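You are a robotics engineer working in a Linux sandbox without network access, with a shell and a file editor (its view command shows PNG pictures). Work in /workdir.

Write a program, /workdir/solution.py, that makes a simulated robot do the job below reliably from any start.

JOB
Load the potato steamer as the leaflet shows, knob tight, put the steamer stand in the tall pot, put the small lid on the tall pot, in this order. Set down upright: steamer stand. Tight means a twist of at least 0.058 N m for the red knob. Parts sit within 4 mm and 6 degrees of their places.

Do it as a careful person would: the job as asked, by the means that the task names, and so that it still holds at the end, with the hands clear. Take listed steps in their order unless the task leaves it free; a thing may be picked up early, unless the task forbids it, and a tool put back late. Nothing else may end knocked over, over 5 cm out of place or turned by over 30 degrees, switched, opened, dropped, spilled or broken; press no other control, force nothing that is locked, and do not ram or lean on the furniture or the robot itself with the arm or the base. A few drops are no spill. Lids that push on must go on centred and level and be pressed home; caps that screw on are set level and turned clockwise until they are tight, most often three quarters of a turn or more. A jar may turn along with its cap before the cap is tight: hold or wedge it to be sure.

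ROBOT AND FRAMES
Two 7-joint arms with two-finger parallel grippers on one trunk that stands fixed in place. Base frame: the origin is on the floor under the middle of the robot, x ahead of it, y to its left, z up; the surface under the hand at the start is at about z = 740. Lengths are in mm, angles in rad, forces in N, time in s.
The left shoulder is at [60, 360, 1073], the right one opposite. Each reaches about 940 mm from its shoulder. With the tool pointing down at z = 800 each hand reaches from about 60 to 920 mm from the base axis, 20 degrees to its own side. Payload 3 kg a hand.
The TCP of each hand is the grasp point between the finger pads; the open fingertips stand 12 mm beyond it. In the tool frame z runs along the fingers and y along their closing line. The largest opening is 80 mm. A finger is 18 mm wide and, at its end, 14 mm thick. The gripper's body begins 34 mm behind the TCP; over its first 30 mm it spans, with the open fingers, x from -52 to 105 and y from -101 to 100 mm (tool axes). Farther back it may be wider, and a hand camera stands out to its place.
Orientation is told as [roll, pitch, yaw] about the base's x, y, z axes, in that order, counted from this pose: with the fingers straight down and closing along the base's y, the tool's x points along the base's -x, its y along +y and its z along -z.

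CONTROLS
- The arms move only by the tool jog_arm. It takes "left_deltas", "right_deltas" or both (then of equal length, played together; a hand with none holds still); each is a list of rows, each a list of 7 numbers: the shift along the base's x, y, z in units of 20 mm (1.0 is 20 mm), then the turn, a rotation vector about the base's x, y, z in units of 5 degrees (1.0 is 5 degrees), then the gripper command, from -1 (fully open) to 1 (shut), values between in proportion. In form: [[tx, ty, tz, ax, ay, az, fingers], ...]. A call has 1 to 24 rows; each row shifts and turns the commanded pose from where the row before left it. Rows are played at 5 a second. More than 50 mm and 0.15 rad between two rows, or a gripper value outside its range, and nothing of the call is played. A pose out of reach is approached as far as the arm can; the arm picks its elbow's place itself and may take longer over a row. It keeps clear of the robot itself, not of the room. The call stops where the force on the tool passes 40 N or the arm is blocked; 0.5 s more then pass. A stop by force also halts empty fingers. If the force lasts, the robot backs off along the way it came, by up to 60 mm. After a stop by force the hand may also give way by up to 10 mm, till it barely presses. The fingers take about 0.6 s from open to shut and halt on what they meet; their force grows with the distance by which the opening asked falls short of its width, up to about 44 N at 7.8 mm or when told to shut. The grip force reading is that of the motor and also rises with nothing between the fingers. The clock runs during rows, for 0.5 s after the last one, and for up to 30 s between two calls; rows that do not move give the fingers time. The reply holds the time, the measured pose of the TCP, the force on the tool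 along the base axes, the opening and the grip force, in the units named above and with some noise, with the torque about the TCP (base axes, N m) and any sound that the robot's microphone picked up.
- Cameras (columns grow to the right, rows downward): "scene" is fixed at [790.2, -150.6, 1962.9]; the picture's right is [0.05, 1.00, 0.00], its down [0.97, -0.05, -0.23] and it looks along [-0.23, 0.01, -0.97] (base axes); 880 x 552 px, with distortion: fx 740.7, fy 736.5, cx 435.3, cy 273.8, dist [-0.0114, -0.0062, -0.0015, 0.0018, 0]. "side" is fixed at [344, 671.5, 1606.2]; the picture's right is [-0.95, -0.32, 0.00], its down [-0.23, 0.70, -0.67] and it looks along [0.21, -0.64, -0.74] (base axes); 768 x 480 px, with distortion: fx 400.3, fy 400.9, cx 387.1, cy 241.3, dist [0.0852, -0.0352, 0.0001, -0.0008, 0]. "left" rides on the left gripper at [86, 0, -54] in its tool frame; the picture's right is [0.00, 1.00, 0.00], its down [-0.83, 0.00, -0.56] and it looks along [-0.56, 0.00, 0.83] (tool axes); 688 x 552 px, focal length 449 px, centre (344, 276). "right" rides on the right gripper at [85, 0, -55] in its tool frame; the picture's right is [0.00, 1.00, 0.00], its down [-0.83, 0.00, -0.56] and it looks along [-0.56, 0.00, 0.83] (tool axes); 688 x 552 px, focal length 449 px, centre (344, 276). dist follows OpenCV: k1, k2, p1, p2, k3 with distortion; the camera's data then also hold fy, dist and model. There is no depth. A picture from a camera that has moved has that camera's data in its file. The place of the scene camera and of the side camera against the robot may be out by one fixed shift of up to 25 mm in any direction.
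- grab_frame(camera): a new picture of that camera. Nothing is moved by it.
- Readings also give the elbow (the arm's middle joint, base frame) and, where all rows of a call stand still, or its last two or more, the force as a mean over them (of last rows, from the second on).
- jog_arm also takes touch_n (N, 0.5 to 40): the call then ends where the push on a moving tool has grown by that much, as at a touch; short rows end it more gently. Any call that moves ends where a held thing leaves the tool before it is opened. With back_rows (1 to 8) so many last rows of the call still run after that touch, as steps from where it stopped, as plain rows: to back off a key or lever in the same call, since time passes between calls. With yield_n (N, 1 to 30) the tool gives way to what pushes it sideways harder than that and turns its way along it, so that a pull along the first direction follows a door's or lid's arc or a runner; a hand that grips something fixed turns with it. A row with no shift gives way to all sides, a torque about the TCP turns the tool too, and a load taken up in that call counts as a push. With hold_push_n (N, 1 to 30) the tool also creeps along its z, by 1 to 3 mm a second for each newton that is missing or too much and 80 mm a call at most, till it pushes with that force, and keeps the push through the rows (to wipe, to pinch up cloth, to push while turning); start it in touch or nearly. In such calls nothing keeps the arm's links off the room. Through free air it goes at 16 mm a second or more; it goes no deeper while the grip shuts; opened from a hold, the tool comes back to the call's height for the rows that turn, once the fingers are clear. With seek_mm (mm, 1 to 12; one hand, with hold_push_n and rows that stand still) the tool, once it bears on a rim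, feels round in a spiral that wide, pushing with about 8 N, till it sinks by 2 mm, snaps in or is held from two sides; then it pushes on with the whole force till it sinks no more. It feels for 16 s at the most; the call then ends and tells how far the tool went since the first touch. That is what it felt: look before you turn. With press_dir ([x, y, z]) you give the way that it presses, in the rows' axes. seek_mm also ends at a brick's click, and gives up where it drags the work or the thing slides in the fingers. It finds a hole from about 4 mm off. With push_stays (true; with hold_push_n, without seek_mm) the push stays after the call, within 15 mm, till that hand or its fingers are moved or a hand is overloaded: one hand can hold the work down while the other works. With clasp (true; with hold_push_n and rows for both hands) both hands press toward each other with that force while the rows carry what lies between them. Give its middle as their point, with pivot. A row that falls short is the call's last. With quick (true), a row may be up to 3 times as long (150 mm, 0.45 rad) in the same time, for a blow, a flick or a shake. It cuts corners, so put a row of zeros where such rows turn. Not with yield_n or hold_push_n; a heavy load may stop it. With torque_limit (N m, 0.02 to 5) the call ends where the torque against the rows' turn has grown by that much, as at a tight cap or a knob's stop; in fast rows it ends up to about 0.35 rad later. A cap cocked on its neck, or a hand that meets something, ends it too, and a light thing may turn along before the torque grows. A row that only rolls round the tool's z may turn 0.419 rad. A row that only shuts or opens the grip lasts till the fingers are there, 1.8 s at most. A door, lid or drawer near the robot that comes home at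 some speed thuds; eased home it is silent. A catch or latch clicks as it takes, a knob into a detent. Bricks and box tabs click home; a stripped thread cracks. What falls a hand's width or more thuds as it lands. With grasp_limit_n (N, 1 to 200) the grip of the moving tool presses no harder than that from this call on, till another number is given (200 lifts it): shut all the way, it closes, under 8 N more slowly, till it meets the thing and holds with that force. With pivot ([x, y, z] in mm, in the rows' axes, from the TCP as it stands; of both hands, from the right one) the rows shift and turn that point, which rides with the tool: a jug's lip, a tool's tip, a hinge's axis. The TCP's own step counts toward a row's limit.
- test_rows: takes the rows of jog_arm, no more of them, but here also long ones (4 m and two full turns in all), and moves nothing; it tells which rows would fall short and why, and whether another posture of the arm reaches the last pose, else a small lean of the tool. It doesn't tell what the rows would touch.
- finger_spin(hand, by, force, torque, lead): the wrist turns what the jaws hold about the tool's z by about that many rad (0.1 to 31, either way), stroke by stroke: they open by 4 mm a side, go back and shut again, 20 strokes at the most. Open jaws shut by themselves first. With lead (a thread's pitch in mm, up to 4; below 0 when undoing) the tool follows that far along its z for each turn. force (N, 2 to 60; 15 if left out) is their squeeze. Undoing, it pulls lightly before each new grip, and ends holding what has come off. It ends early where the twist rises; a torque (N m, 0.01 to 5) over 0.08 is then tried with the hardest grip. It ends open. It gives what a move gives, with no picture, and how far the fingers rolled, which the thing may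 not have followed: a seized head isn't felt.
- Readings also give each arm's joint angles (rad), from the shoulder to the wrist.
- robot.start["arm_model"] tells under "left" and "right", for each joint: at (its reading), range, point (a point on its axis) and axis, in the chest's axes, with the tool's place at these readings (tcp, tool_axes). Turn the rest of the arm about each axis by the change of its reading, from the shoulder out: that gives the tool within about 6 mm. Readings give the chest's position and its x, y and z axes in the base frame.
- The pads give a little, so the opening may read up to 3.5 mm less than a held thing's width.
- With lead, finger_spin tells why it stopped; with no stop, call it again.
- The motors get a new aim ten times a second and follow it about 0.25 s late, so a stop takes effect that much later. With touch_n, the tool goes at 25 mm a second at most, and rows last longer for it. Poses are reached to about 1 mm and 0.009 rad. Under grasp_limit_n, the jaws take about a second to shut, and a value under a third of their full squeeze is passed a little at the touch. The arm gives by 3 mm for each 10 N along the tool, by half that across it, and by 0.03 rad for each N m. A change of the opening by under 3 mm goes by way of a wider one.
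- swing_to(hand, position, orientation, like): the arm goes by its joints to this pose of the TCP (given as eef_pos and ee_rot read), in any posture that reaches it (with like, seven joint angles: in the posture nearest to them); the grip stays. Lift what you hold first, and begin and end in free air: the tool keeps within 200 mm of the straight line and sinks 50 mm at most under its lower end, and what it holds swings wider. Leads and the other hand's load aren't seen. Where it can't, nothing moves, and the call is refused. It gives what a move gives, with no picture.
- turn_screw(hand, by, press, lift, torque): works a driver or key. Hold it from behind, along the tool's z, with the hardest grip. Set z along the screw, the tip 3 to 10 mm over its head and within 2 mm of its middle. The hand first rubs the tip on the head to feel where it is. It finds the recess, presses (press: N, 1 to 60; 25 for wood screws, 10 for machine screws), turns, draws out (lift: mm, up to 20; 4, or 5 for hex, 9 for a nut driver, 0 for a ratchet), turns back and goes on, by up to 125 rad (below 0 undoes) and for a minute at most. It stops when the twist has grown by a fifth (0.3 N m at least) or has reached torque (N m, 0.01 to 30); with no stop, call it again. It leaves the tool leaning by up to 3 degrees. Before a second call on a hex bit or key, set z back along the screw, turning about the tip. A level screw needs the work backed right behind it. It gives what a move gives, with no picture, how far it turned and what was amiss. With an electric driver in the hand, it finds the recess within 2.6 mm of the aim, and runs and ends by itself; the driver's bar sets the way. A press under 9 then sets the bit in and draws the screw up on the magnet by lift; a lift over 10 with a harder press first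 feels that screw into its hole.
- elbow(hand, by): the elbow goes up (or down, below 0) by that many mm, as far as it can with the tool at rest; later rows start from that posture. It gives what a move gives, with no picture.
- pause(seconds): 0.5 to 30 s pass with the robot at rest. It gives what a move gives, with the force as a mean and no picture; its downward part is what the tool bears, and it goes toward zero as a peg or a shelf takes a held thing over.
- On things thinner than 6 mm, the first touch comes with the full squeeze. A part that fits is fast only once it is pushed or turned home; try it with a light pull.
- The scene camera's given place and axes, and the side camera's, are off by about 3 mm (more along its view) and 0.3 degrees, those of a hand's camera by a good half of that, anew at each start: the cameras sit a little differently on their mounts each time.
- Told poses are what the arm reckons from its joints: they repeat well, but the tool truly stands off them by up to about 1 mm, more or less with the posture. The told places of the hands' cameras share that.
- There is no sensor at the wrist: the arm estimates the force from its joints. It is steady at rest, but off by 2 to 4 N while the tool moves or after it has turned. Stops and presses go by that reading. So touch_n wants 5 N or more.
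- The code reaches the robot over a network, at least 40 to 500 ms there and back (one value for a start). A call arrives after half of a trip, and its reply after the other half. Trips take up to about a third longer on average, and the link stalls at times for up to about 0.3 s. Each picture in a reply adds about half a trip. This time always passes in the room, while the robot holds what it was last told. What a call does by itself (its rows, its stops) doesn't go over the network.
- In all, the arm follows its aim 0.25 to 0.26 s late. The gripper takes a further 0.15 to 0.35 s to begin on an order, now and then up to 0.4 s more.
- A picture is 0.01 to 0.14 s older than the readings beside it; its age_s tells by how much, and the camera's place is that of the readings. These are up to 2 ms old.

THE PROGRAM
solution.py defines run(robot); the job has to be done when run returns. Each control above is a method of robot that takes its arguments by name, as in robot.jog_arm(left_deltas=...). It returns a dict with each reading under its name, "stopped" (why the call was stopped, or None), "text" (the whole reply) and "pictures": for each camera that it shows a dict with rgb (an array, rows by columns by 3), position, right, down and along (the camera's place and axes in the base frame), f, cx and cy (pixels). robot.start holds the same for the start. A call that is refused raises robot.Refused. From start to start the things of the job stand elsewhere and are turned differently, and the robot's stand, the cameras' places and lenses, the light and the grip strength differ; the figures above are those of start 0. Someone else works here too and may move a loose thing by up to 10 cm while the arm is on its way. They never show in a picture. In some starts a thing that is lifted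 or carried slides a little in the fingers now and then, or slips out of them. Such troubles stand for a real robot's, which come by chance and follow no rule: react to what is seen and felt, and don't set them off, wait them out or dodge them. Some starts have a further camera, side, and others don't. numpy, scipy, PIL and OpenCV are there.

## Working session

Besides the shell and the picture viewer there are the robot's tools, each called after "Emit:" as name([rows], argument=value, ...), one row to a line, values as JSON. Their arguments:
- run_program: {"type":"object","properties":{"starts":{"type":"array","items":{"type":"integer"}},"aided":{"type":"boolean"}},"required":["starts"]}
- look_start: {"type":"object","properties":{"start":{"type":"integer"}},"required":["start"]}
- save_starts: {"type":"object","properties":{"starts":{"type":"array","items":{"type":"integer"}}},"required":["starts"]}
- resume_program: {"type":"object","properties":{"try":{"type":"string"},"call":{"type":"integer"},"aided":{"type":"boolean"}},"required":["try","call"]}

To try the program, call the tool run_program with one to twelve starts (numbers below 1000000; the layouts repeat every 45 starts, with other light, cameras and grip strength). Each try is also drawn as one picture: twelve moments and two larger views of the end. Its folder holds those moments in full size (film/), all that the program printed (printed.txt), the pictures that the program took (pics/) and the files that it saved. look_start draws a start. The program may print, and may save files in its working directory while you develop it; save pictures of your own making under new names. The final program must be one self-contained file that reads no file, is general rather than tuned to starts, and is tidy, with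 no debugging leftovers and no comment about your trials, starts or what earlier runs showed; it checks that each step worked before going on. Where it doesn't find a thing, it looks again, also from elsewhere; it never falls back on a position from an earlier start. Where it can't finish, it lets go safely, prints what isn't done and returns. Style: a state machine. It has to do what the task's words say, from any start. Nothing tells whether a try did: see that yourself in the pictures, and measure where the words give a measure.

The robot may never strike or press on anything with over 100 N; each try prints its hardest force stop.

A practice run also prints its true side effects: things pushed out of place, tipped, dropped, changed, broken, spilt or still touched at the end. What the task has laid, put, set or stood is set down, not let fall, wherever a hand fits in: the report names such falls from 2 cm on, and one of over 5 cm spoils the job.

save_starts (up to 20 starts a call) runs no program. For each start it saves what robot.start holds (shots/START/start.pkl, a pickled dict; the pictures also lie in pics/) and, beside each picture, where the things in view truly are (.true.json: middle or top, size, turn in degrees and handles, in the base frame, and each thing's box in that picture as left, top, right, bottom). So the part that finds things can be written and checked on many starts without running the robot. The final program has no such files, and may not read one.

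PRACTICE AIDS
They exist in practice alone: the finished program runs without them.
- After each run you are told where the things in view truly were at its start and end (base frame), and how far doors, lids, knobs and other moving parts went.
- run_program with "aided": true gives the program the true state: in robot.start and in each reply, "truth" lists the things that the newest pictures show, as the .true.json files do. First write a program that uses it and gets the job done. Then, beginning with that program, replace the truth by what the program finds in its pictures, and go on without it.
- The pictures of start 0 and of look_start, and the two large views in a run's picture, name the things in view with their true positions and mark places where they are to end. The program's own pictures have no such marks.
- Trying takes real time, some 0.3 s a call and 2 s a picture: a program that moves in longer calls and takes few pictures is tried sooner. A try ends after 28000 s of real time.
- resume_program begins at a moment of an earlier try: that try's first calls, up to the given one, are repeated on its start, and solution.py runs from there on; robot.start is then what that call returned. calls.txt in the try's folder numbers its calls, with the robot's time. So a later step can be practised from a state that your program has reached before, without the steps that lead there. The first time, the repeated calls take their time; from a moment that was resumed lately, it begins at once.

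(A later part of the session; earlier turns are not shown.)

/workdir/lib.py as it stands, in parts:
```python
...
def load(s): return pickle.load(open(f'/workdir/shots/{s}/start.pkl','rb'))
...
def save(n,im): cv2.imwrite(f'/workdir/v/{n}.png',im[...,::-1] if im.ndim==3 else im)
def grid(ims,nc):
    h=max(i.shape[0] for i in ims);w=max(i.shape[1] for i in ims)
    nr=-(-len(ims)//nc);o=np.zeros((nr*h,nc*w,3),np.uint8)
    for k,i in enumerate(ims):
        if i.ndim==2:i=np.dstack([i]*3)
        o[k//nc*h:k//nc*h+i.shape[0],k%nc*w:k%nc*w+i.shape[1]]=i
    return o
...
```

```bash
cd /workdir && ls && ls dev runs && cat dev/p1_head.py dev/p2_vision.py
```

```text
dev
lib.py
pics
runs
shots
solution.py
start0
v
dev:
base.py
cal1.py
cal2.py
e1.py
e2.py
e3.py
e4.py
e5.py
p1_head.py
p2_vision.py
t1.py
tv.py

runs:
003_start0
004_start1
005_start1
006_start1
007_start1
008_start1
009_start1
010_start1
011_start2
011_start20
011_start22
011_start3
011_start7
011_start9
"""Load the potato steamer, put it in the tall pot and put the lid on.

A state machine (class Job) runs the steps. Everything is found with the two hand
cameras (View and the find_* functions), and each grasp is chosen from many hand
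attitudes by reach and by clearance (Planner).
Lengths are in mm and angles in degrees, in the robot's base frame.
"""
from dataclasses import dataclass, field, replace

import cv2
import numpy as np
from scipy import ndimage
from scipy.optimize import least_squares
from scipy.spatial import ConvexHull
from scipy.spatial.transform import Rotation

HANDS = ("left", "right")
UP = np.array([0.0, 0.0, 1.0])

# Sizes of the things; heights count from a thing's foot.
TABLE_Z = 740.0
TRAY_FLOOR, TRAY_RIM = 4.0, 12.0
BOSS_TOP, ROD_TOP = 20.0, 159.0
PLATE_RADIUS, PLATE_DISC, HUB_TOP, HUB_WIDTH = 72.5, 13.5, 42.0, 18.0
CUP_CIRCLE, CUP_RADIUS, CUP_SEAT = 43.0, 24.0, 16.5
POTATO_RADIUS, POTATO_MIDDLE = 15.5, 14.0
KNOB_WIDTH, KNOB_MIDDLE, KNOB_TOP = 29.0, 16.0, 27.0
KNOB_TRAVEL, THREAD_PITCH, TIGHT_TORQUE = 6.0, 1.0, 0.058
POT_RADIUS, POT_FLOOR, POT_TOP = 94.0, 7.0, 168.0
LID_RADIUS, LID_TOP, LID_KNOB_WIDTH = 94.5, 63.0, 40.0

# Level circles that show as edges: x, y, height, radius.
CUP_ANGLES = np.array([0.0, 120.0, 240.0])
CUP_RINGS = [(CUP_CIRCLE * np.cos(a), CUP_CIRCLE * np.sin(a), PLATE_DISC, CUP_RADIUS)
             for a in np.radians(CUP_ANGLES)]
HUB_RINGS = [(0, 0, HUB_TOP, HUB_WIDTH / 2), (0, 0, HUB_TOP, 3.6)]
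PLATE_RINGS = [(0, 0, PLATE_DISC, PLATE_RADIUS)] + CUP_RINGS
STAND_RINGS = [(0, 0, 2.5, 60.0)]
POT_RINGS = [(0, 0, POT_TOP - 1, POT_RADIUS), (0, 0, POT_TOP - 1, 90.0)]
LID_RINGS = [(0, 0, 9.0, LID_RADIUS), (0, 0, 14.0, 84.0)]

# The hand, in tool axes. Pad edges run clockwise round the dark pad as the camera
# sees it, with y counted from the pad's face.
CAMERA_PLACE = np.array([85.0, 0.0, -54.1])
CAMERA_AXES = np.array([[0, 1, 0], [-0.8272, 0, -0.5619], [-0.5619, 0, 0.8272]])
CAMERA_LEAN = 34.2
PAD_EDGES = np.array([
    [[8.7, -8.0, 11.0], [8.7, -0.5, 11.0]],
    [[-8.7, 0.1, 2.0], [-8.7, 0.1, -3.5]],
    [[-8.7, -0.5, -4.2], [-8.7, -7.7, -4.2]],
    [[-7.0, -8.25, -4.2], [7.0, -7.85, -4.6]],
    [[8.7, -9.25, -3.5], [8.7, -9.25, 9.5]],
])


def turn(axis, degrees):
    return Rotation.from_euler(axis, degrees, degrees=True).as_matrix()


def heading(degrees):
    """Level unit vector(s) in the given direction."""
    a = np.radians(degrees)
    return np.stack([np.cos(a), np.sin(a), np.zeros_like(a)], axis=-1)


def unit(vector):
    return vector / np.linalg.norm(vector, axis=-1, keepdims=True)


def wrap(angle, period=360.0):
    return (angle + period / 2) % period - period / 2


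def apart(a, b):
    """Level distance between points."""
    return np.linalg.norm(np.asarray(a)[..., :2] - np.asarray(b)[..., :2], axis=-1)


def at_height(point, z):
    return np.array([point[0], point[1], z], float)


# ---------------------------------------------------------------------- seeing


def sample(image, pixels):
    """Bilinear values of an image at an array of (column, row)."""
    grid = np.asarray(pixels, np.float32)
    flat = grid.reshape(-1, grid.shape[-2] if grid.ndim > 1 else 1, 2)
    values = cv2.remap(image, flat, None, cv2.INTER_LINEAR, borderMode=cv2.BORDER_REPLICATE)
    return values.reshape(grid.shape[:-1] + image.shape[2:])


@dataclass
class Thing:
    """A sighting: the middle of a thing's foot (of a potato or knob: its middle)."""
    place: np.ndarray
    score: float = 0.0
    axes: np.ndarray = field(default_factory=lambda: np.eye(3))
    eye: np.ndarray = None

    @property
    def yaw(self):
        return np.degrees(np.arctan2(self.axes[1, 0], self.axes[0, 0]))

    @property
    def slant(self):
        return np.degrees(np.arccos(np.clip(self.axes[2, 2], -1, 1)))


class View:
    """A picture of a hand camera, with the camera's mounting error taken out."""

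    def __init__(self, picture, gap, error):
        self.rgb = np.asarray(picture["rgb"], np.float32)
        self.log = np.log(cv2.GaussianBlur(self.rgb, (0, 0), 0.7) + 10)
        self.focal = picture["f"]
        self.centre = np.array([picture["cx"], picture["cy"]]) - 0.5
        self.told_axes = np.array([picture[k] for k in ("right", "down", "along")], float)
        self.tool = self.told_axes.T @ CAMERA_AXES
        self.told_eye = np.array(picture["position"], float)
        self.tcp = self.told_eye - self.tool @ CAMERA_PLACE
        self.gap = gap
        self.correct(error)
        self.free = np.zeros(self.rgb.shape[:2], np.float32)
        self.free[2:-2, 2:-2] = 1
        for side in (-1, 1):
            self.hide([self.tcp + self.tool @ (x, side * (gap / 2 + y), z)
                       for x in (-10, 10) for y, z in ((-1.5, 12.5), (16, 12.5), (-1.5, -6), (30, -30), (0, -30))])

    def correct(self, error):
        """error: a shift (mm) and a turn about the TCP (mrad), both in the camera's axes."""
        twist = Rotation.from_rotvec(error[3:] @ self.told_axes / 1000).as_matrix()
        self.axes = self.told_axes @ twist.T
        self.eye = self.tcp + twist @ (self.told_eye - self.tcp + error[:3] @ self.told_axes)

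    def hide(self, points):
        """Leave out the part of the picture that these points span."""
        cv2.fillConvexPoly(self.free, cv2.convexHull(self.pixel(points).astype(np.int32)), 0)

    def pixel(self, points):
        local = (np.asarray(points, float) - self.eye) @ self.axes.T
        return self.centre + self.focal * local[..., :2] / np.maximum(local[..., 2:], 10)

    def ray(self, pixels):
        flat = (np.asarray(pixels, float) - self.centre) / self.focal
        return unit(flat @ self.axes[:2] + self.axes[2])

    def on_level(self, pixels, z):
        ray = self.ray(pixels)
        return self.eye + ray * (z - self.eye[2]) / np.minimum(ray[..., 2:], -0.01)

    def sees(self, points):
        return sample(self.free, self.pixel(points)) > 0.99

    def plan(self, centre, reach, step):
        """The picture laid on the level plane through centre: points, colours, validity."""
        offsets = np.arange(-reach, reach + step / 2, step)
        grid = np.stack(np.meshgrid(offsets, offsets, [0.0], indexing="ij"), -1)[:, :, 0] + centre
        pixels = self.pixel(grid)
        blur = 0.4 * step * self.focal / np.linalg.norm(centre - self.eye)
        return grid, sample(cv2.GaussianBlur(self.log, (0, 0), blur), pixels), sample(self.free, pixels) > 0.99

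    def nearest_edges(self, image, pixels, normals, reach, rising=False):
        """Offset along each normal to the strongest edge within reach, and its strength."""
        steps = np.arange(-reach - 1, reach + 1.01, 0.25)
        profile = sample(image, pixels[:, None] + steps[:, None] * normals[:, None])
        change = profile[:, 8:] - profile[:, :-8]
        strength = np.maximum(change, 0) if rising else np.linalg.norm(change, axis=-1)
        steps = steps[4:-4]
        best = np.argmax(strength * np.exp(-0.3 * (steps / reach) ** 2), axis=1)
        return steps[best], strength[np.arange(len(best)), best]


def calibrate_on_pads(views):
    """The camera's shift and roll on its mount, from where the finger pads show."""
    along = np.linspace(0, 1, 12)[:, None, None]
    points = (PAD_EDGES[:, 0] * (1 - along) + PAD_EDGES[:, 1] * along).reshape(-1, 3)
    ahead = np.tile(unit(PAD_EDGES[:, 1] - PAD_EDGES[:, 0]), (len(along), 1))

    def outline(view, x):
        view.correct(np.array([*x[:3], 0, 0, x[3]]))
        pixels, normals = [], []
        for side in (1, -1):
            a, b = (view.pixel(view.tcp + (p - (0, view.gap / 2, 0)) * (1, side, 1) @ view.tool.T)
                    for p in (points, points + ahead))
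            pixels.append(a)
            normals.append(side * unit(b - a)[:, ::-1] * (1, -1))
        return np.vstack(pixels), np.vstack(normals)

    def contrast(x):
        pixels, normals = outline(views[0], x)
        return np.tanh(2 * (sample(grey, pixels + 3 * normals) - sample(grey, pixels - 3 * normals))).mean()

    grey = np.mean([view.log.mean(axis=2) for view in views], axis=0)
    span = np.arange(-6, 6.1, 0.75)
    x = max((np.array([a, b, c, 0]) for a in span for b in span for c in (-6, -4, -2, 0, 2, 4, 6)), key=contrast)
    for reach in (5, 3, 2):
        pixels, normals = outline(views[0], x)
        offset, strength = views[0].nearest_edges(grey, pixels, normals, reach, rising=True)
        weight = strength / (strength + 0.15)

        def misfit(x):
            moved = ((outline(views[0], x)[0] - pixels) * normals).sum(axis=1)
            return np.r_[(moved - offset) * weight, x / 3]

        x = least_squares(misfit, x, loss="cauchy", f_scale=0.7).x
    return np.array([*x[:3], 0, 0, x[3]])


class RingSearch:
    """How well circles on one level follow the edges of a picture, for each centre."""

    def __init__(self, view, centre, reach, step=1.5):
        self.step = step
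        self.grid, self.colour, valid = view.plan(centre, reach + 100, step)
        self.valid = cv2.erode(valid.astype(np.float32), np.ones((3, 3), np.uint8))
        self.inside = (apart(self.grid, centre) <= reach) & (self.valid > 0)
        slope = (cv2.Sobel(self.colour, cv2.CV_32F, 0, 1) + 1j * cv2.Sobel(self.colour, cv2.CV_32F, 1, 0)) / 8
        self.edges = self.valid * (slope ** 2).mean(axis=2) / ((abs(slope) ** 2).mean(axis=2) + 0.02 ** 2)

    def offsets(self, radius):
        count = int(radius / self.step) + 3
        span = np.arange(-count, count + 1) * self.step
        return span[:, None] + 1j * span[None, :]

    @staticmethod
    def sweep(image, kernel):
        return cv2.filter2D(image.astype(np.float32), -1, kernel.astype(np.float32), borderType=cv2.BORDER_CONSTANT)

    def ring(self, radius):
        offsets = self.offsets(radius)
        band = np.exp(-0.5 * ((abs(offsets) - radius) / (0.6 * self.step)) ** 2)
        band /= band.sum()
        phase = 2 * np.angle(offsets)
        match = self.sweep(self.edges.real, band * np.cos(phase)) + self.sweep(self.edges.imag, band * np.sin(phase))
        return match / np.maximum(self.sweep(self.valid, band), 0.65)

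    def peaks(self, score, least, spacing):
        """Indices of the local maxima of a score, the best first."""
        score = np.where(self.inside, score, -1)
        top = (score == ndimage.maximum_filter(score, int(spacing / self.step))) & (score > least)
        return sorted(zip(*np.nonzero(top)), key=lambda index: -score[index])


def fit_rings(view, rings, thing, height_play=2.0, slant_play=1.0, reaches=(4, 2.5, 1.5)):
    """Refine the pose of a thing so that its circles lie on the edges of the picture."""
    points, ahead = [], []
    for x, y, z, radius in rings:
        angles = np.linspace(0, 360, int(20 + 1.5 * radius), endpoint=False)
        points.append((x, y, z) + radius * heading(angles))
        ahead.append(points[-1] + 0.1 * heading(angles + 90))
    points, ahead = np.vstack(points), np.vstack(ahead)
    play = np.array([30, 30, height_play, slant_play, slant_play, 10])

    def pose(x):
        return thing.place + x[:3], Rotation.from_rotvec(x[3:], degrees=True).as_matrix() @ thing.axes

    def project(x, local):
        place, axes = pose(x)
        return view.pixel(place + local @ axes.T)

    x = np.zeros(6)
    for reach in reaches:
        pixels = project(x, points)
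        normals = unit(project(x, ahead) - pixels)[:, ::-1] * (1, -1)
        offset, strength = view.nearest_edges(view.log, pixels, normals, reach)
        shown = sample(view.free, pixels) > 0.99
        weight = shown * strength / (strength + 0.1)

        def misfit(x):
            miss = ((project(x, points) - pixels) * normals).sum(axis=1) - offset
            return np.r_[0.5 * weight * miss / (1 + (2 * miss / reach) ** 2) ** 0.4, x / play]

        x = least_squares(misfit, x).x
    miss = ((project(x, points) - pixels) * normals).sum(axis=1) - offset
    score = (weight * (abs(miss) < 1)).sum() / max(shown.sum(), len(points) / 2)
    place, axes = pose(x)
    return Thing(place, score, axes, view.eye)


def ring_colour(view, centre, radii):
    """Median log colour on level circles round a point."""
    points = centre + np.multiply.outer(radii, heading(np.arange(0, 360, 10))).reshape(-1, 3)
    shown = view.sees(points)
    return np.median(sample(view.log, view.pixel(points[shown] if shown.any() else points)), axis=0)


def warmth(log_colour):
    return log_colour[..., 0] - log_colour[..., 2]


def redness(log_colour):
    return log_colour[..., 0] - 1.4 * log_colour[..., 1] + 0.4 * log_colour[..., 2]


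def find_plates(view, near, reach, height_play=3.0, slant_play=3.0):
    """Plates that stand, hub up, with their foot at about the height of near."""
    search = RingSearch(view, near + PLATE_DISC * UP, reach)
    cups = search.ring(CUP_RADIUS)
    best, best_yaw = np.full(cups.shape, -9.0, np.float32), np.zeros(cups.shape)
    for yaw in np.arange(0, 120, 2.5):
        shifts = np.rint(CUP_CIRCLE * heading(yaw + CUP_ANGLES)[:, :2] / search.step).astype(int)
        total = sum(np.roll(cups, tuple(-shift), (0, 1)) for shift in shifts)
        best_yaw[total > best] = yaw
        best = np.maximum(best, total)
    score = 0.4 * search.ring(PLATE_RADIUS) + 0.2 * best
    plates = []
    for index in search.peaks(score, 0.36, 160):
        guess = Thing(search.grid[index] - PLATE_DISC * UP, axes=turn("z", best_yaw[index]))
        plate = fit_rings(view, PLATE_RINGS + HUB_RINGS, guess, height_play, slant_play)
        plates.append(replace(plate, score=score[index]))
    return plates


def find_bare_stand(view, near, reach):
    """The stand without plates: a plain metal disc on the wood."""
    _, _, height, radius = STAND_RINGS[0]
    search = RingSearch(view, at_height(near, TABLE_Z + height), reach)
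    score = search.ring(radius)
    found = []
    for index in search.peaks(score, 0.55, 80):
        centre = search.grid[index]
        inside, outside = ring_colour(view, centre, [35, 50]), ring_colour(view, centre, [66, 72])
        if warmth(outside) - warmth(inside) > 0.2:
            stand = fit_rings(view, STAND_RINGS, Thing(centre - height * UP), 0.7, 0.1)
            found.append(replace(stand, score=score[index]))
    return found


def find_pot(view, near, reach):
    """The open pot: a bright rim round a dark inside."""
    (_, _, height, outer), (_, _, _, inner) = POT_RINGS
    search = RingSearch(view, at_height(near, TABLE_Z + height), reach)
    score = (search.ring(outer) + search.ring(inner)) / 2
    found = []
    for index in search.peaks(score, 0.5, 120):
        centre = search.grid[index]
        rim, inside = ring_colour(view, centre, [(outer + inner) / 2]), ring_colour(view, centre, [78, 84])
        if rim.mean() - inside.mean() > 0.5:
            pot = fit_rings(view, POT_RINGS, Thing(centre - height * UP), 0.7, 0.1, (2.5, 2, 1.5))
            found.append(replace(pot, score=score[index]))
    return found


def find_lid(view, near, reach):
    """The lid, with its foot at about the height of near: a steel band round a red knob."""
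    (_, _, height, outer), (_, _, inner_height, inner) = LID_RINGS
    search = RingSearch(view, near + height * UP, reach)
    score = (search.ring(outer) + RingSearch(view, near + inner_height * UP, reach).ring(inner)) / 2
    found = []
    for index in search.peaks(score, 0.35, 120):
        foot = search.grid[index] - height * UP
        if redness(ring_colour(view, foot + (LID_TOP - 3) * UP, [5, 12])) > 0.35:
            lid = fit_rings(view, LID_RINGS, Thing(foot), 3.0, 2.0)
            found.append(replace(lid, score=score[index]))
    return found


def find_knobs(view, near, reach):
    """Round red patches of the knob's size, with their middle at the height of near."""
    red = cv2.morphologyEx((redness(view.log) > 0.35).astype(np.uint8), cv2.MORPH_CLOSE, np.ones((5, 5), np.uint8))
    found = []
    for contour in cv2.findContours(red, cv2.RETR_EXTERNAL, cv2.CHAIN_APPROX_NONE)[0]:
        hull = cv2.convexHull(contour)
        if cv2.contourArea(contour) < max(150, 0.8 * cv2.contourArea(hull)):
            continue
        rays = view.ray(hull[:, 0])
        sight = unit(rays.mean(axis=0))
        across = sight_axes(sight)
        flat = (rays / (rays @ sight)[:, None] @ across.T).astype(np.float32) * 1000
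        moments = cv2.moments(flat)
        middle = sight + np.array([moments["m10"], moments["m01"]]) / moments["m00"] / 1000 @ across
        place = view.on_level(view.pixel(view.eye + 100 * middle), near[2])
        width = 2 * np.sqrt(moments["m00"] / np.pi) * np.linalg.norm(place - view.eye) / 1000
        roundness = moments["m00"] / (np.pi * cv2.minEnclosingCircle(flat)[1] ** 2)
        if abs(width - KNOB_WIDTH - 1.5) < 4.5 and roundness > 0.7 and apart(place, near) <= reach:
            found.append(Thing(place, roundness, eye=view.eye))
    return sorted(found, key=lambda knob: -knob.score)


def sight_axes(sight):
    """Two unit vectors across a line of sight (or across each of many)."""
    first = unit(np.cross(sight, (0.6, 0.8, 0.0)))
    return np.stack([first, np.cross(sight, first)], axis=-2)


def yellowness(view):
    smooth = cv2.GaussianBlur(view.rgb, (0, 0), 1.0)
    return np.log(np.maximum(0.3 * smooth[..., 0] + 0.7 * smooth[..., 1] - smooth[..., 2], 0) + 15)


def fit_potato(view, guess, yellow):
    """Fit an ellipse to a potato's outline. Gives its middle, at the distance of the guess."""
    angles = np.radians(np.arange(0, 360, 7.5))
    shape = np.stack([np.cos(angles), np.sin(angles), np.ones_like(angles), np.cos(2 * angles), np.sin(2 * angles)], 1)
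    spokes = shape[:, :2] @ sight_axes(unit(guess - view.eye))
    stiffness = np.diag([0.05, 0.05, 0.7, 0.7, 0.7])
    x = np.zeros(5)
    for reach in (3.5, 2.5, 1.5):
        middle = guess + x[:2] @ spokes[[0, len(angles) // 4]]
        points = middle + (POTATO_RADIUS + shape[:, 2:] @ x[2:])[:, None] * spokes
        pixels = view.pixel(points)
        inward = view.pixel(points - spokes) - pixels
        scale = np.linalg.norm(inward, axis=1)
        offset, strength = view.nearest_edges(yellow, pixels, unit(inward), np.ceil(reach * scale.mean()), rising=True)
        shown = sample(view.free, pixels) > 0.99
        wanted = shape @ x - offset / scale
        for _ in range(4):
            weight = shown * strength / (strength + 0.08) / np.hypot(1, 2 * (wanted - shape @ x) / reach)
            x = np.linalg.lstsq(np.vstack([shape * weight[:, None], stiffness]),
                                np.r_[wanted * weight, np.zeros(5)], rcond=None)[0]
    agree = shown * strength / (strength + 0.04) * (abs(wanted - shape @ x) < 0.8)
    plausible = abs(x[2]) < 2.6 and np.hypot(x[3], x[4]) < 2.6
    score = plausible * agree.sum() / max(shown.sum(), len(angles) / 3)
    return Thing(guess + x[:2] @ spokes[[0, len(angles) // 4]], score, eye=view.eye)


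def find_potatoes(view, near, reach):
    """Round patches, yellower than all round them, with their middle at the height of near."""
    yellow = yellowness(view)
    grid, _, valid = view.plan(near, reach, 2.5)
    across = sight_axes(unit(grid - view.eye))
    pixels = view.pixel(grid)
    first, second = (view.pixel(grid + across[..., k, :]) - pixels for k in (0, 1))
    soft = cv2.GaussianBlur(yellow, (0, 0), view.focal / np.linalg.norm(near - view.eye))
    drops = []
    for angle in np.radians(np.arange(0, 360, 22.5)):
        spoke = np.cos(angle) * first + np.sin(angle) * second
        outside = np.minimum(sample(soft, pixels + 16 * spoke), sample(soft, pixels + 19 * spoke))
        drops.append(np.tanh(3 * (sample(soft, pixels + 11 * spoke) - outside)))
    score = np.where(valid & (apart(grid, near) <= reach), np.sort(drops, axis=0)[:12].mean(axis=0), -1)
    found = []
    for index in zip(*np.nonzero((score == ndimage.maximum_filter(score, 13)) & (score > 0.15))):
        potato = fit_potato(view, grid[index], yellow)
        potato.place = view.on_level(view.pixel(potato.place), near[2])
        colour = ring_colour(view, potato.place, [3, 6, 9])
        potato.info = (score[index], colour[1] - colour[2], redness(colour))
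        if potato.score > 0.3 and colour[1] - colour[2] > 0.3 and redness(colour) < 0.25:
            found.append(potato)
    return sorted(found, key=lambda potato: -potato.score)
```

```bash
cd /workdir && cat lib.py dev/base.py dev/tv.py dev/t1.py
```

```text
import pickle,json,glob,numpy as np,cv2,os
def load(s): return pickle.load(open(f'/workdir/shots/{s}/start.pkl','rb'))
def truth(s):
    out=[]
    for f in sorted(glob.glob(f'/workdir/shots/{s}/pics/*.true.json')):
        for t in json.load(open(f))['things']:
            if not any(t['name']==o['name'] and t['centre']==o['centre'] for o in out): out.append(t)
    return out
def save(n,im): cv2.imwrite(f'/workdir/v/{n}.png',im[...,::-1] if im.ndim==3 else im)
def grid(ims,nc):
    h=max(i.shape[0] for i in ims);w=max(i.shape[1] for i in ims)
    nr=-(-len(ims)//nc);o=np.zeros((nr*h,nc*w,3),np.uint8)
    for k,i in enumerate(ims):
        if i.ndim==2:i=np.dstack([i]*3)
        o[k//nc*h:k//nc*h+i.shape[0],k%nc*w:k%nc*w+i.shape[1]]=i
    return o
def pics(run):
    fs=sorted(glob.glob(f'/workdir/runs/{run}*/p[0-9]*.pkl'))
    return [dict(pickle.load(open(f,'rb')),file=f) for f in fs]
def proj(p,X):
    d=np.asarray(X,float)-p['position']; z=d@p['along']
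    return np.stack([p['cx']+p['f']*(d@p['right'])/z,p['cy']+p.get('fy',p['f'])*(d@p['down'])/z],-1)
def plane(p,o,ex,ey,half,res):
    a=np.arange(-half,half+1e-6,res); U,V=np.meshgrid(a,a)
    uv=proj(p,np.array(o,float)+U[...,None]*np.array(ex)+V[...,None]*np.array(ey)).astype(np.float32)
    return cv2.remap(p['rgb'],uv[...,0],uv[...,1],cv2.INTER_CUBIC)
def ruled(im,half,res,st=10):
    im=im.copy();o=im.copy()
    for a in np.arange(-(half//st)*st,half+1,st):
        k=int(round((a+half)/res)); c=(0,255,0) if a%(5*st)==0 else (0,200,255)
        cv2.line(o,(k,0),(k,9999),c,1);cv2.line(o,(0,k),(9999,k),c,1)
        cv2.putText(im,str(int(a)),(k+1,10),0,.33,(255,0,255));cv2.putText(im,str(int(a)),(0,k-1),0,.33,(255,0,255))
    return cv2.addWeighted(im,.75,o,.25,0)
import numpy as np, cv2, pickle, time
from scipy.spatial.transform import Rotation as Rot
R0=np.diag([-1.,1,-1])
def Rz(d): return Rot.from_euler('z',d,degrees=True).as_matrix()
def Ry(d): return Rot.from_euler('y',d,degrees=True).as_matrix()
def Rx(d): return Rot.from_euler('x',d,degrees=True).as_matrix()
def ori(yaw,tilt=0): return Rz(yaw)@Ry(tilt)@R0
class Bot:
    def __init__(s,robot):
        s.r=robot; s.last=robot.start; s.g={'left':-1,'right':-1}; s.n=0
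        s.truth=robot.start.get('truth')
    def pose(s,h):
        return np.array(s.last[h+'_eef_pos']),Rot.from_euler('xyz',s.last[h+'_ee_rot']).as_matrix()@R0
    def call(s,name,**k):
        r=getattr(s.r,name)(**k)
        if 'left_eef_pos' in r or 'right_eef_pos' in r: s.last={**s.last,**r}
        if r.get('truth'): s.truth=r['truth']
        if r.get('stopped'): print('STOP',name,r['stopped'])
        return r
    def move(s,h,p=None,R=None,step=40,n=None,tail=0,**k):
        p0,Rc=s.pose(h)
        p=p0 if p is None else np.array(p,float); R=Rc if R is None else R
        rv=Rot.from_matrix(R@Rc.T).as_rotvec()
        n=n or int(max(1,np.ceil(np.linalg.norm(p-p0)/step),np.ceil(np.linalg.norm(rv)/0.14)))
        row=[float(a) for a in [*((p-p0)/n/20),*(np.degrees(rv)/n/5),s.g[h]]]
        while n>0:
            m=min(n,24-tail);n-=m
            r=s.call('jog_arm',**{h+'_deltas':[row]*m+[[0]*6+[s.g[h]]]*(tail if n==0 else 0)},**k)
            if r.get('stopped'): break
        return r
    def grip(s,h,w,n=2,**k):
        s.g[h]=float(np.clip(1-w/40,-1,1))
        return s.call('jog_arm',**{h+'_deltas':[[0]*6+[s.g[h]]]*n},**k)
    def st(s,h,tag=''):
        L=s.last;print(tag,'t',L['t'],L[h+'_eef_pos'],L[h+'_ee_rot'],'F',L[h+'_wrist_force'],'T',L[h+'_wrist_torque'],'gap',L[h+'_finger_gap'],L[h+'_grasp_force'],L[h+'_joint angles'])
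    def pic(s,c,tag=''):
        r=s.call('grab_frame',camera=c); p=dict(r['pictures'][c]); p['truth']=r.get('truth'); p['read']={k:v for k,v in s.last.items() if k not in('pictures','truth','arm_model')}
        p['cam']=c
        pickle.dump(p,open(f'p{s.n:03d}_{tag}.pkl','wb')); s.n+=1
        return p
    def view(s,h,target,R,d):
        a=R@np.array([-.561,0,.828]); c=np.array(target,float)-a*d
        return s.move(h,c-R@np.array([86,0,-54]),R)
    def things(s,n): return [t for t in s.r.start['truth'] if n in t['name']]
import sys,time;sys.path.insert(0,'/workdir')
from lib import *
exec(open('/workdir/dev/p1_head.py').read()+open('/workdir/dev/p2_vision.py').read())
np.set_printoptions(precision=2,suppress=True,linewidth=170)
def views(run):
    P=[p for p in pics(run) if p['cam'] in HANDS]
    V=[View(p,p['read'][p['cam']+'_finger_gap'],np.zeros(6)) for p in P]
    for h in HANDS:
        W=[v for v,p in zip(V,P) if p['cam']==h and v.gap>79][:3]
        if not W: continue
        e=calibrate_on_pads(W)
        for k,p in enumerate(P):
            if p['cam']==h: V[k]=View(p,V[k].gap,e);V[k].p=p;V[k].e=e
    return V
def cmp(v,name,found,dz):
    T=[t for t in v.p['truth'] if name in t['name']]
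    out=[]
    for f in found:
        t=min(T,key=lambda t:apart(t['centre'],f.place)) if T else None
        if t and apart(t['centre'],f.place)<12: out.append((f,t,f.place-np.array(t['centre'])+[0,0,dz]))
        else: out.append((f,None,f.place))
    return out
exec(open('/workdir/dev/tv.py').read())
t=time.time();V=views('004');print(V[0].e,time.time()-t)
for run in ['011_start%d/'%k for k in (2,3,7,9,20,22)]:
    V=views(run[:-1]+'/../'+run[:-1]) if 0 else [v for v in views(run[:-1]) ]
    break
import lib
def pics(run): return [dict(pickle.load(open(f,'rb')),file=f) for f in sorted(glob.glob(f'/workdir/runs/{run}/p[0-9]*.pkl'))]
pos=[];neg=[]
for k in (2,3,7,9,20,22):
    V=views(f'011_start{k}');print(k,V[0].e,V[1].e)
    for v in V:
        c=v.on_level(v.centre,742); t=time.time(); s=''
        for name,fn,z,dz in [('plate',find_plates,744,21),('stand',find_bare_stand,740,79.5),('tall pot',find_pot,740,84),('lid',find_lid,740,31.5),('knob',find_knobs,758,0)]:
            for f,tt,d in cmp(v,name,fn(v,at_height(c,z),420),dz): s+=f" {name[-5:]}{'' if tt else '?????'} {f.score:.2f} {d.round(1)}"+(f" y{wrap(f.yaw-tt['yaw']-90,120):.0f} s{f.slant:.0f}" if tt and name=='plate' else '')
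        R=cmp(v,'scrubbed',find_potatoes(v,at_height(c,756),420),0)
        for f,tt,d in R: (pos if tt else neg).append([f.score,*f.info,*d[:2]])
        miss=[t['centre'] for t in v.p['truth'] if 'scrub' in t['name'] and v.sees(t['centre']) and not any(t is r[1] for r in R)]
        print(f'  {time.time()-t:.1f}s',s,'MISS' if miss else '',miss)
print(np.percentile(pos,[0,5,50,95,100],axis=0));print(np.array(sorted(neg))[-12:])
```

View /workdir/start0/pics/000_scene.png

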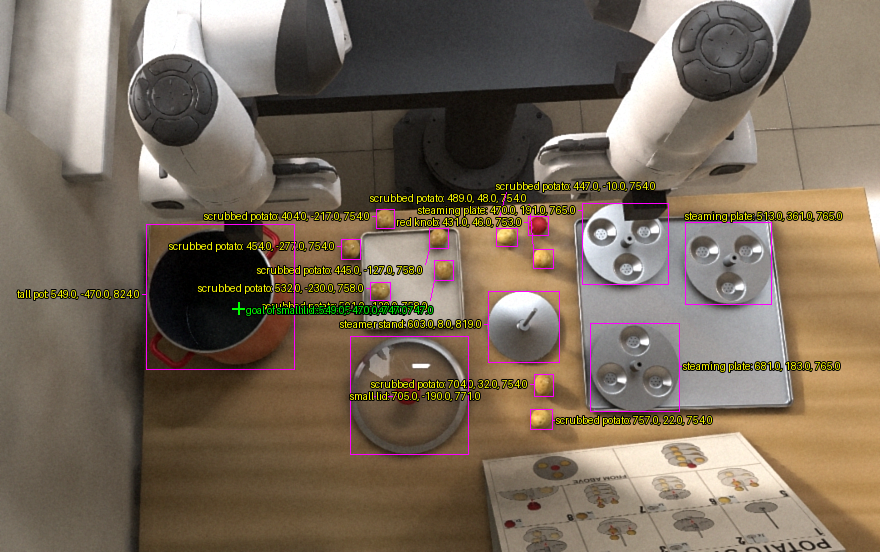

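```bash
cd /workdir && cat dev/e2.py dev/e3.py dev/e4.py; ls runs/003_start0 runs/004_start1 runs/005_start1 runs/010_start1; cat > /tmp/a.py <<'E'
import sys;sys.path.insert(0,'/workdir')
from lib import *
P=[pickle.load(open(f,'rb')) for f in sorted(glob.glob('runs/011_start7/p0*.pkl'))]
save('a',grid([p['rgb'] for p in P],2))
print(json.dumps(load(0)['arm_model'])[:3000])
E
python3 /tmp/a.py
```

```text
def run(robot):
    b=Bot(robot); L='left';Rr='right'
    c=np.array([460,415,765.])
    print(robot.test_rows(left_deltas=[[10,0,-10,0,0,0,-1],[10,0,0,0,0,0,-1]]))
    print(robot.test_rows(left_deltas=[[-5,0,-10,0,0,-18,-1]]))
    for yaw,tilt,d in [(0,34,330),(0,0,200),(80,0,200),(-80,0,200),(-160,0,200),(-90,34,200)]:
        b.view(L,c,ori(yaw,tilt),d); b.move(L,n=2); b.st(L);b.pic(L,'cal')
    R=ori(-70,40)
    b.grip(L,50)
    b.move(L,[460,415,830],R,tail=2);b.pic(L,'pre')
    b.move(L,[460,415,778],R,step=15,tail=2);b.st(L,'at')
    b.grip(L,0,n=5);b.st(L,'shut');b.pic(L,'held0')
    b.move(L,[460,415,1000],R,tail=2);b.st(L,'up');b.pic(L,'held1')
    R=ori(20,40)
    b.move(L,[520,100,1050],R,tail=2);b.st(L)
    b.move(Rr,[560,-250,1050],ori(70,-30))
    b.view(Rr,[520,100,1020],ori(80,-72),230);b.st(Rr);b.pic(Rr,'under')
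    b.move(Rr,[560,-150,1020],ori(80,-50))
    b.view(Rr,[591,64,880],ori(80,-48),270);b.st(Rr);b.pic(Rr,'watch')
    S=np.array([t for t in b.truth if 'stand' in t['name']][0]['centre']);S[2]=0;print(S)
    back=Rz(20)@[1,0,0]
    b.move(L,S+[0,0,945]+back*95,R,tail=2);b.st(L);b.pic(L,'tip')
    for off in [3,2,1.3,0.6,0]:
        b.move(L,S+[off,0,938],R,tail=2);b.move(L,S+[off,0,938],R,tail=2);b.st(L,f'off{off}');b.pic(Rr,'above')
        r=b.move(L,S+[off,0,924],R,step=2,touch_n=6);b.st(L,'down');b.pic(Rr,'down')
        print([(t['centre'],t['tilt']) for t in b.truth if 'stand' in t['name'] or 'plate' in t['name']])
        if not r['stopped']: break
    b.pic(L,'in')
    r=b.move(L,S+[0,0,780],R,step=5,touch_n=8);print(r['text']);b.pic(Rr,'bottom');b.pic(L,'bottom')
    print([(t['centre'],t['tilt'],t['foot_top_z']) for t in b.truth if 'stand' in t['name'] or 'plate' in t['name']])
    b.grip(L,40,n=5);b.pic(L,'rel')
    print([(t['centre'],t['tilt'],t['foot_top_z']) for t in b.truth if 'stand' in t['name'] or 'plate' in t['name']])
    b.move(L,S+[0,0,950],R,tail=2);b.pic(L,'after')
def run(robot):
    b=Bot(robot); L='left';Rr='right'; b.g[L]=0
    S=np.array([591,64,0.])
    def rep(tag):
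        b.pic(Rr,tag); print(tag,[(t['name'][-5:],t['centre'],t['yaw'],t['tilt'],t['foot_top_z']) for t in b.truth if np.hypot(*(np.array(t['centre'])-S)[:2])<70])
    def potato(p,yp,cup,yq,tilt,dz,off=0):
        p=np.array(p,float)
        b.move(L,[*b.pose(L)[0][:2],950]); b.g[L]=1-50/40
        b.move(L,[p[0],p[1],950],ori(yp,tilt)); b.move(L,p+[0,0,60],tail=1);b.pic(L,'pot_pre'); b.move(L,p+[0,0,dz],ori(yp,tilt),step=20,tail=1)
        b.grip(L,0,n=3,grasp_limit_n=15); b.st(L,'potato')
        b.move(L,[p[0],p[1],950]);b.pic(L,'pot_held')
        q=S+Rz(cup)@[43,0,0]
        b.move(L,q+[0,0,950],ori(yq,tilt)); b.move(L,q+[0,0,800],ori(yq,tilt)); b.move(L,q+[0,0,770],ori(yq,tilt),step=4,touch_n=6); b.st(L,'down'); rep('down')
        b.grip(L,44,n=3); rep('rel')
        b.move(L,q+[0,0,950])
    potato([412,102,754],0,90,-90+20,-20,4)
    potato([424,-4,754],27,210,30,-20,7)
    for P in ([460,245],[620,415]):
        R=ori(-70,45) if P[1]>300 else ori(50,45)
        b.g[L]=1-50/40
        b.move(L,[*P,950],R); b.move(L,[*P,830],R,tail=1);b.move(L,[*P,780],R,step=15,tail=2);b.st(L,'at')
        b.grip(L,0,n=3,grasp_limit_n=200); b.move(L,[*P,960],R)
        R=ori(20,45) if P[1]>300 else ori(20,45)
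        b.move(L,S+[0,0,960],R);b.move(L,S+[0,0,940],R,tail=1)
        zt=844-6 if P[1]<300 else 886-6
        b.move(L,S+[0,0,zt-4],R,step=5,touch_n=8);b.st(L,'seat');rep('seat')
        b.grip(L,40,n=2);b.move(L,S+[0,0,950],R)
    R=ori(0,0); b.g[L]=1-50/40
    b.move(L,[660,205,950],R);b.move(L,[683,205,830],R,tail=1);b.pic(L,'knob_pre');b.move(L,[683,205,766],R,step=15,tail=1,touch_n=8)
    b.grip(L,0,n=3);b.st(L,'knob');b.move(L,[683,205,950],R);b.pic(L,'knob_held')
    b.move(L,S+[30,0,950],R,tail=1);b.pic(L,'knob_tip');b.move(L,S+[0,0,926],R,tail=2);rep('above');b.pic(L,'knob_above')
    r=b.move(L,S+[0,0,900],R,step=2,touch_n=6);b.st(L,'set');rep('set')
def run(robot):
    b=Bot(robot); L='left';Rr='right'; b.g[L]=1-45/40
    S=np.array([594.5,64,0.])
    b.pic(Rr)
    def rep(tag):
        print(tag,b.last['left_eef_pos'][2],round(np.degrees(b.last['left_ee_rot'][2])),b.last['left_wrist_force'],b.last['left_wrist_torque'][2],b.last['left_finger_gap'],[(t['yaw'],t['foot_top_z'][0]) for t in b.truth if t['name'][-4:] in('knob','tand')])
    rep('0')
    b.move(Rr,[500,-300,1100],ori(30,-20));b.move(L,S+[0,0,910],ori(-150))
    for k in range(3):
        b.move(L,S+[0,0,910-k*.8],ori(-40)); b.move(L,S+[0,0,910-k*.8],ori(100)); b.grip(L,0,n=1);rep('shut')
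        r=b.call('jog_arm',left_deltas=[[0,0,-1/20/24,0,0,-3,1]]*18+[[0]*6+[1]]*3);rep('turned')
        b.grip(L,45,n=1);rep('open')
    b.move(L,S+[0,0,907.6],ori(-40)); b.move(L,S+[0,0,907.6],ori(100)); b.grip(L,0,n=1);rep('shut')
    b.call('jog_arm',left_deltas=[[0,0,-1/20,0,0,0,1]]*3);rep('push')
    for k in range(18):
        r=b.call('jog_arm',left_deltas=[[0,0,0,0,0,-1.5,1]]*2+[[0]*6+[1]]*6);rep(k)
        if 'sound' in r['text']: print(r['text'][-200:])
    b.grip(L,45,n=6);rep('open')
runs/003_start0:
calls.txt
film
film.png
p000_plate_top.pkl
p001_plate_34.pkl
p002_plate_59.pkl
p003_stand_59.pkl
p004_stand_34.pkl
p005_stand_top.pkl
p006_leaf.pkl
p007_knob_34.pkl
p008_knob_59.pkl
p009_lid.pkl
p010_pot.pkl
p011_hand.pkl
p012_hand.pkl
pics
printed.txt
solution.py

runs/004_start1:
calls.txt
film
film.png
p000_cal.pkl
p001_cal.pkl
p002_cal.pkl
p003_cal.pkl
p004_cal.pkl
p005_cal.pkl
p006_pre.pkl
p007_held0.pkl
p008_held1.pkl
p009_under.pkl
p010_watch.pkl
p011_tip.pkl
p012_above.pkl
p013_down.pkl
p014_in.pkl
p015_bottom.pkl
p016_bottom.pkl
p017_rel.pkl
p018_after.pkl
pics
printed.txt
solution.py

runs/005_start1:
calls.txt
film
film.png
p000_pot_pre.pkl
p001_pot_held.pkl
p002_down.pkl
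p003_rel.pkl
p004_pot_pre.pkl
p005_pot_held.pkl
p006_down.pkl
p007_rel.pkl
p008_seat.pkl
p009_seat.pkl
p010_knob_pre.pkl
p011_knob_held.pkl
p012_knob_tip.pkl
p013_above.pkl
p014_knob_above.pkl
p015_set.pkl
pics
printed.txt
solution.py

runs/010_start1:
calls.txt
film
film.png
p000_.pkl
pics
printed.txt
solution.py
{"left": {"at": [0.45815, -0.011, 0.10036, 1.67674, 0.00052, 1.47585, 0.55781], "range": [[-2.86234, 2.86234], [-1.72788, 1.72788], [-2.86234, 2.86234], [0.10472, 3.03687], [-2.86234, 2.86234], [-0.57596, 3.12414], [-3.64774, 2.07694]], "point": [[60.0, 360.0, 0.0], [60.0, 360.0, 0.0], [56.9, 361.5, 316.0], [126.8, 317.8, 316.9], [457.6, 111.0, 362.6], [457.6, 111.0, 362.6], [532.3, 64.5, 255.6]], "axis": [[0.0, 0.0, -1.0], [0.4424, 0.8968, 0.0], [0.0099, -0.0049, -0.9999], [0.53, 0.848, 0.0011], [-0.8442, 0.5275, 0.0949], [0.5299, 0.848, 0.0007], [-0.0003, -0.0006, 1.0]], "slides": [false, false, false, false, false, false, false], "tcp": [532.3, 64.5, 155.6], "tool_axes": [[-1.0, 0.0007, -0.0003], [0.0007, 1.0, 0.0006], [0.0003, 0.0006, -1.0]]}, "right": {"at": [0.04538, -0.3255, 0.00244, 2.17171, -0.00157, 1.29573, 0.04503], "range": [[-2.86234, 2.86234], [-1.72788, 1.72788], [-2.86234, 2.86234], [0.10472, 3.03687], [-2.86234, 2.86234], [-0.57596, 3.12414], [-3.64774, 2.07694]], "point": [[60.0, -360.0, 0.0], [60.0, -360.0, 0.0], [-40.9, -364.6, 299.4], [37.1, -360.8, 325.8], [428.7, -342.2, 300.7], [428.7, -342.2, 300.7], [516.5, -338.2, 193.7]], "axis": [[0.0, 0.0, 1.0], [-0.0453, 0.999, 0.0], [-0.3194, -0.0145, 0.9475], [-0.0476, 0.9989, -0.0008], [0.9612, 0.0456, -0.272], [-0.048, 0.9988, -0.0023], [-0.0003, -0.0023, -1.0]], "slides": [false, false, false, false, false, false, false], "tcp": [516.5, -338.4, 93.7], "tool_axes": [[-1.0, -0.003, 0.0004], [-0.003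, 1.0, -0.0023], [-0.0003, -0.0023, -1.0]]}}
```

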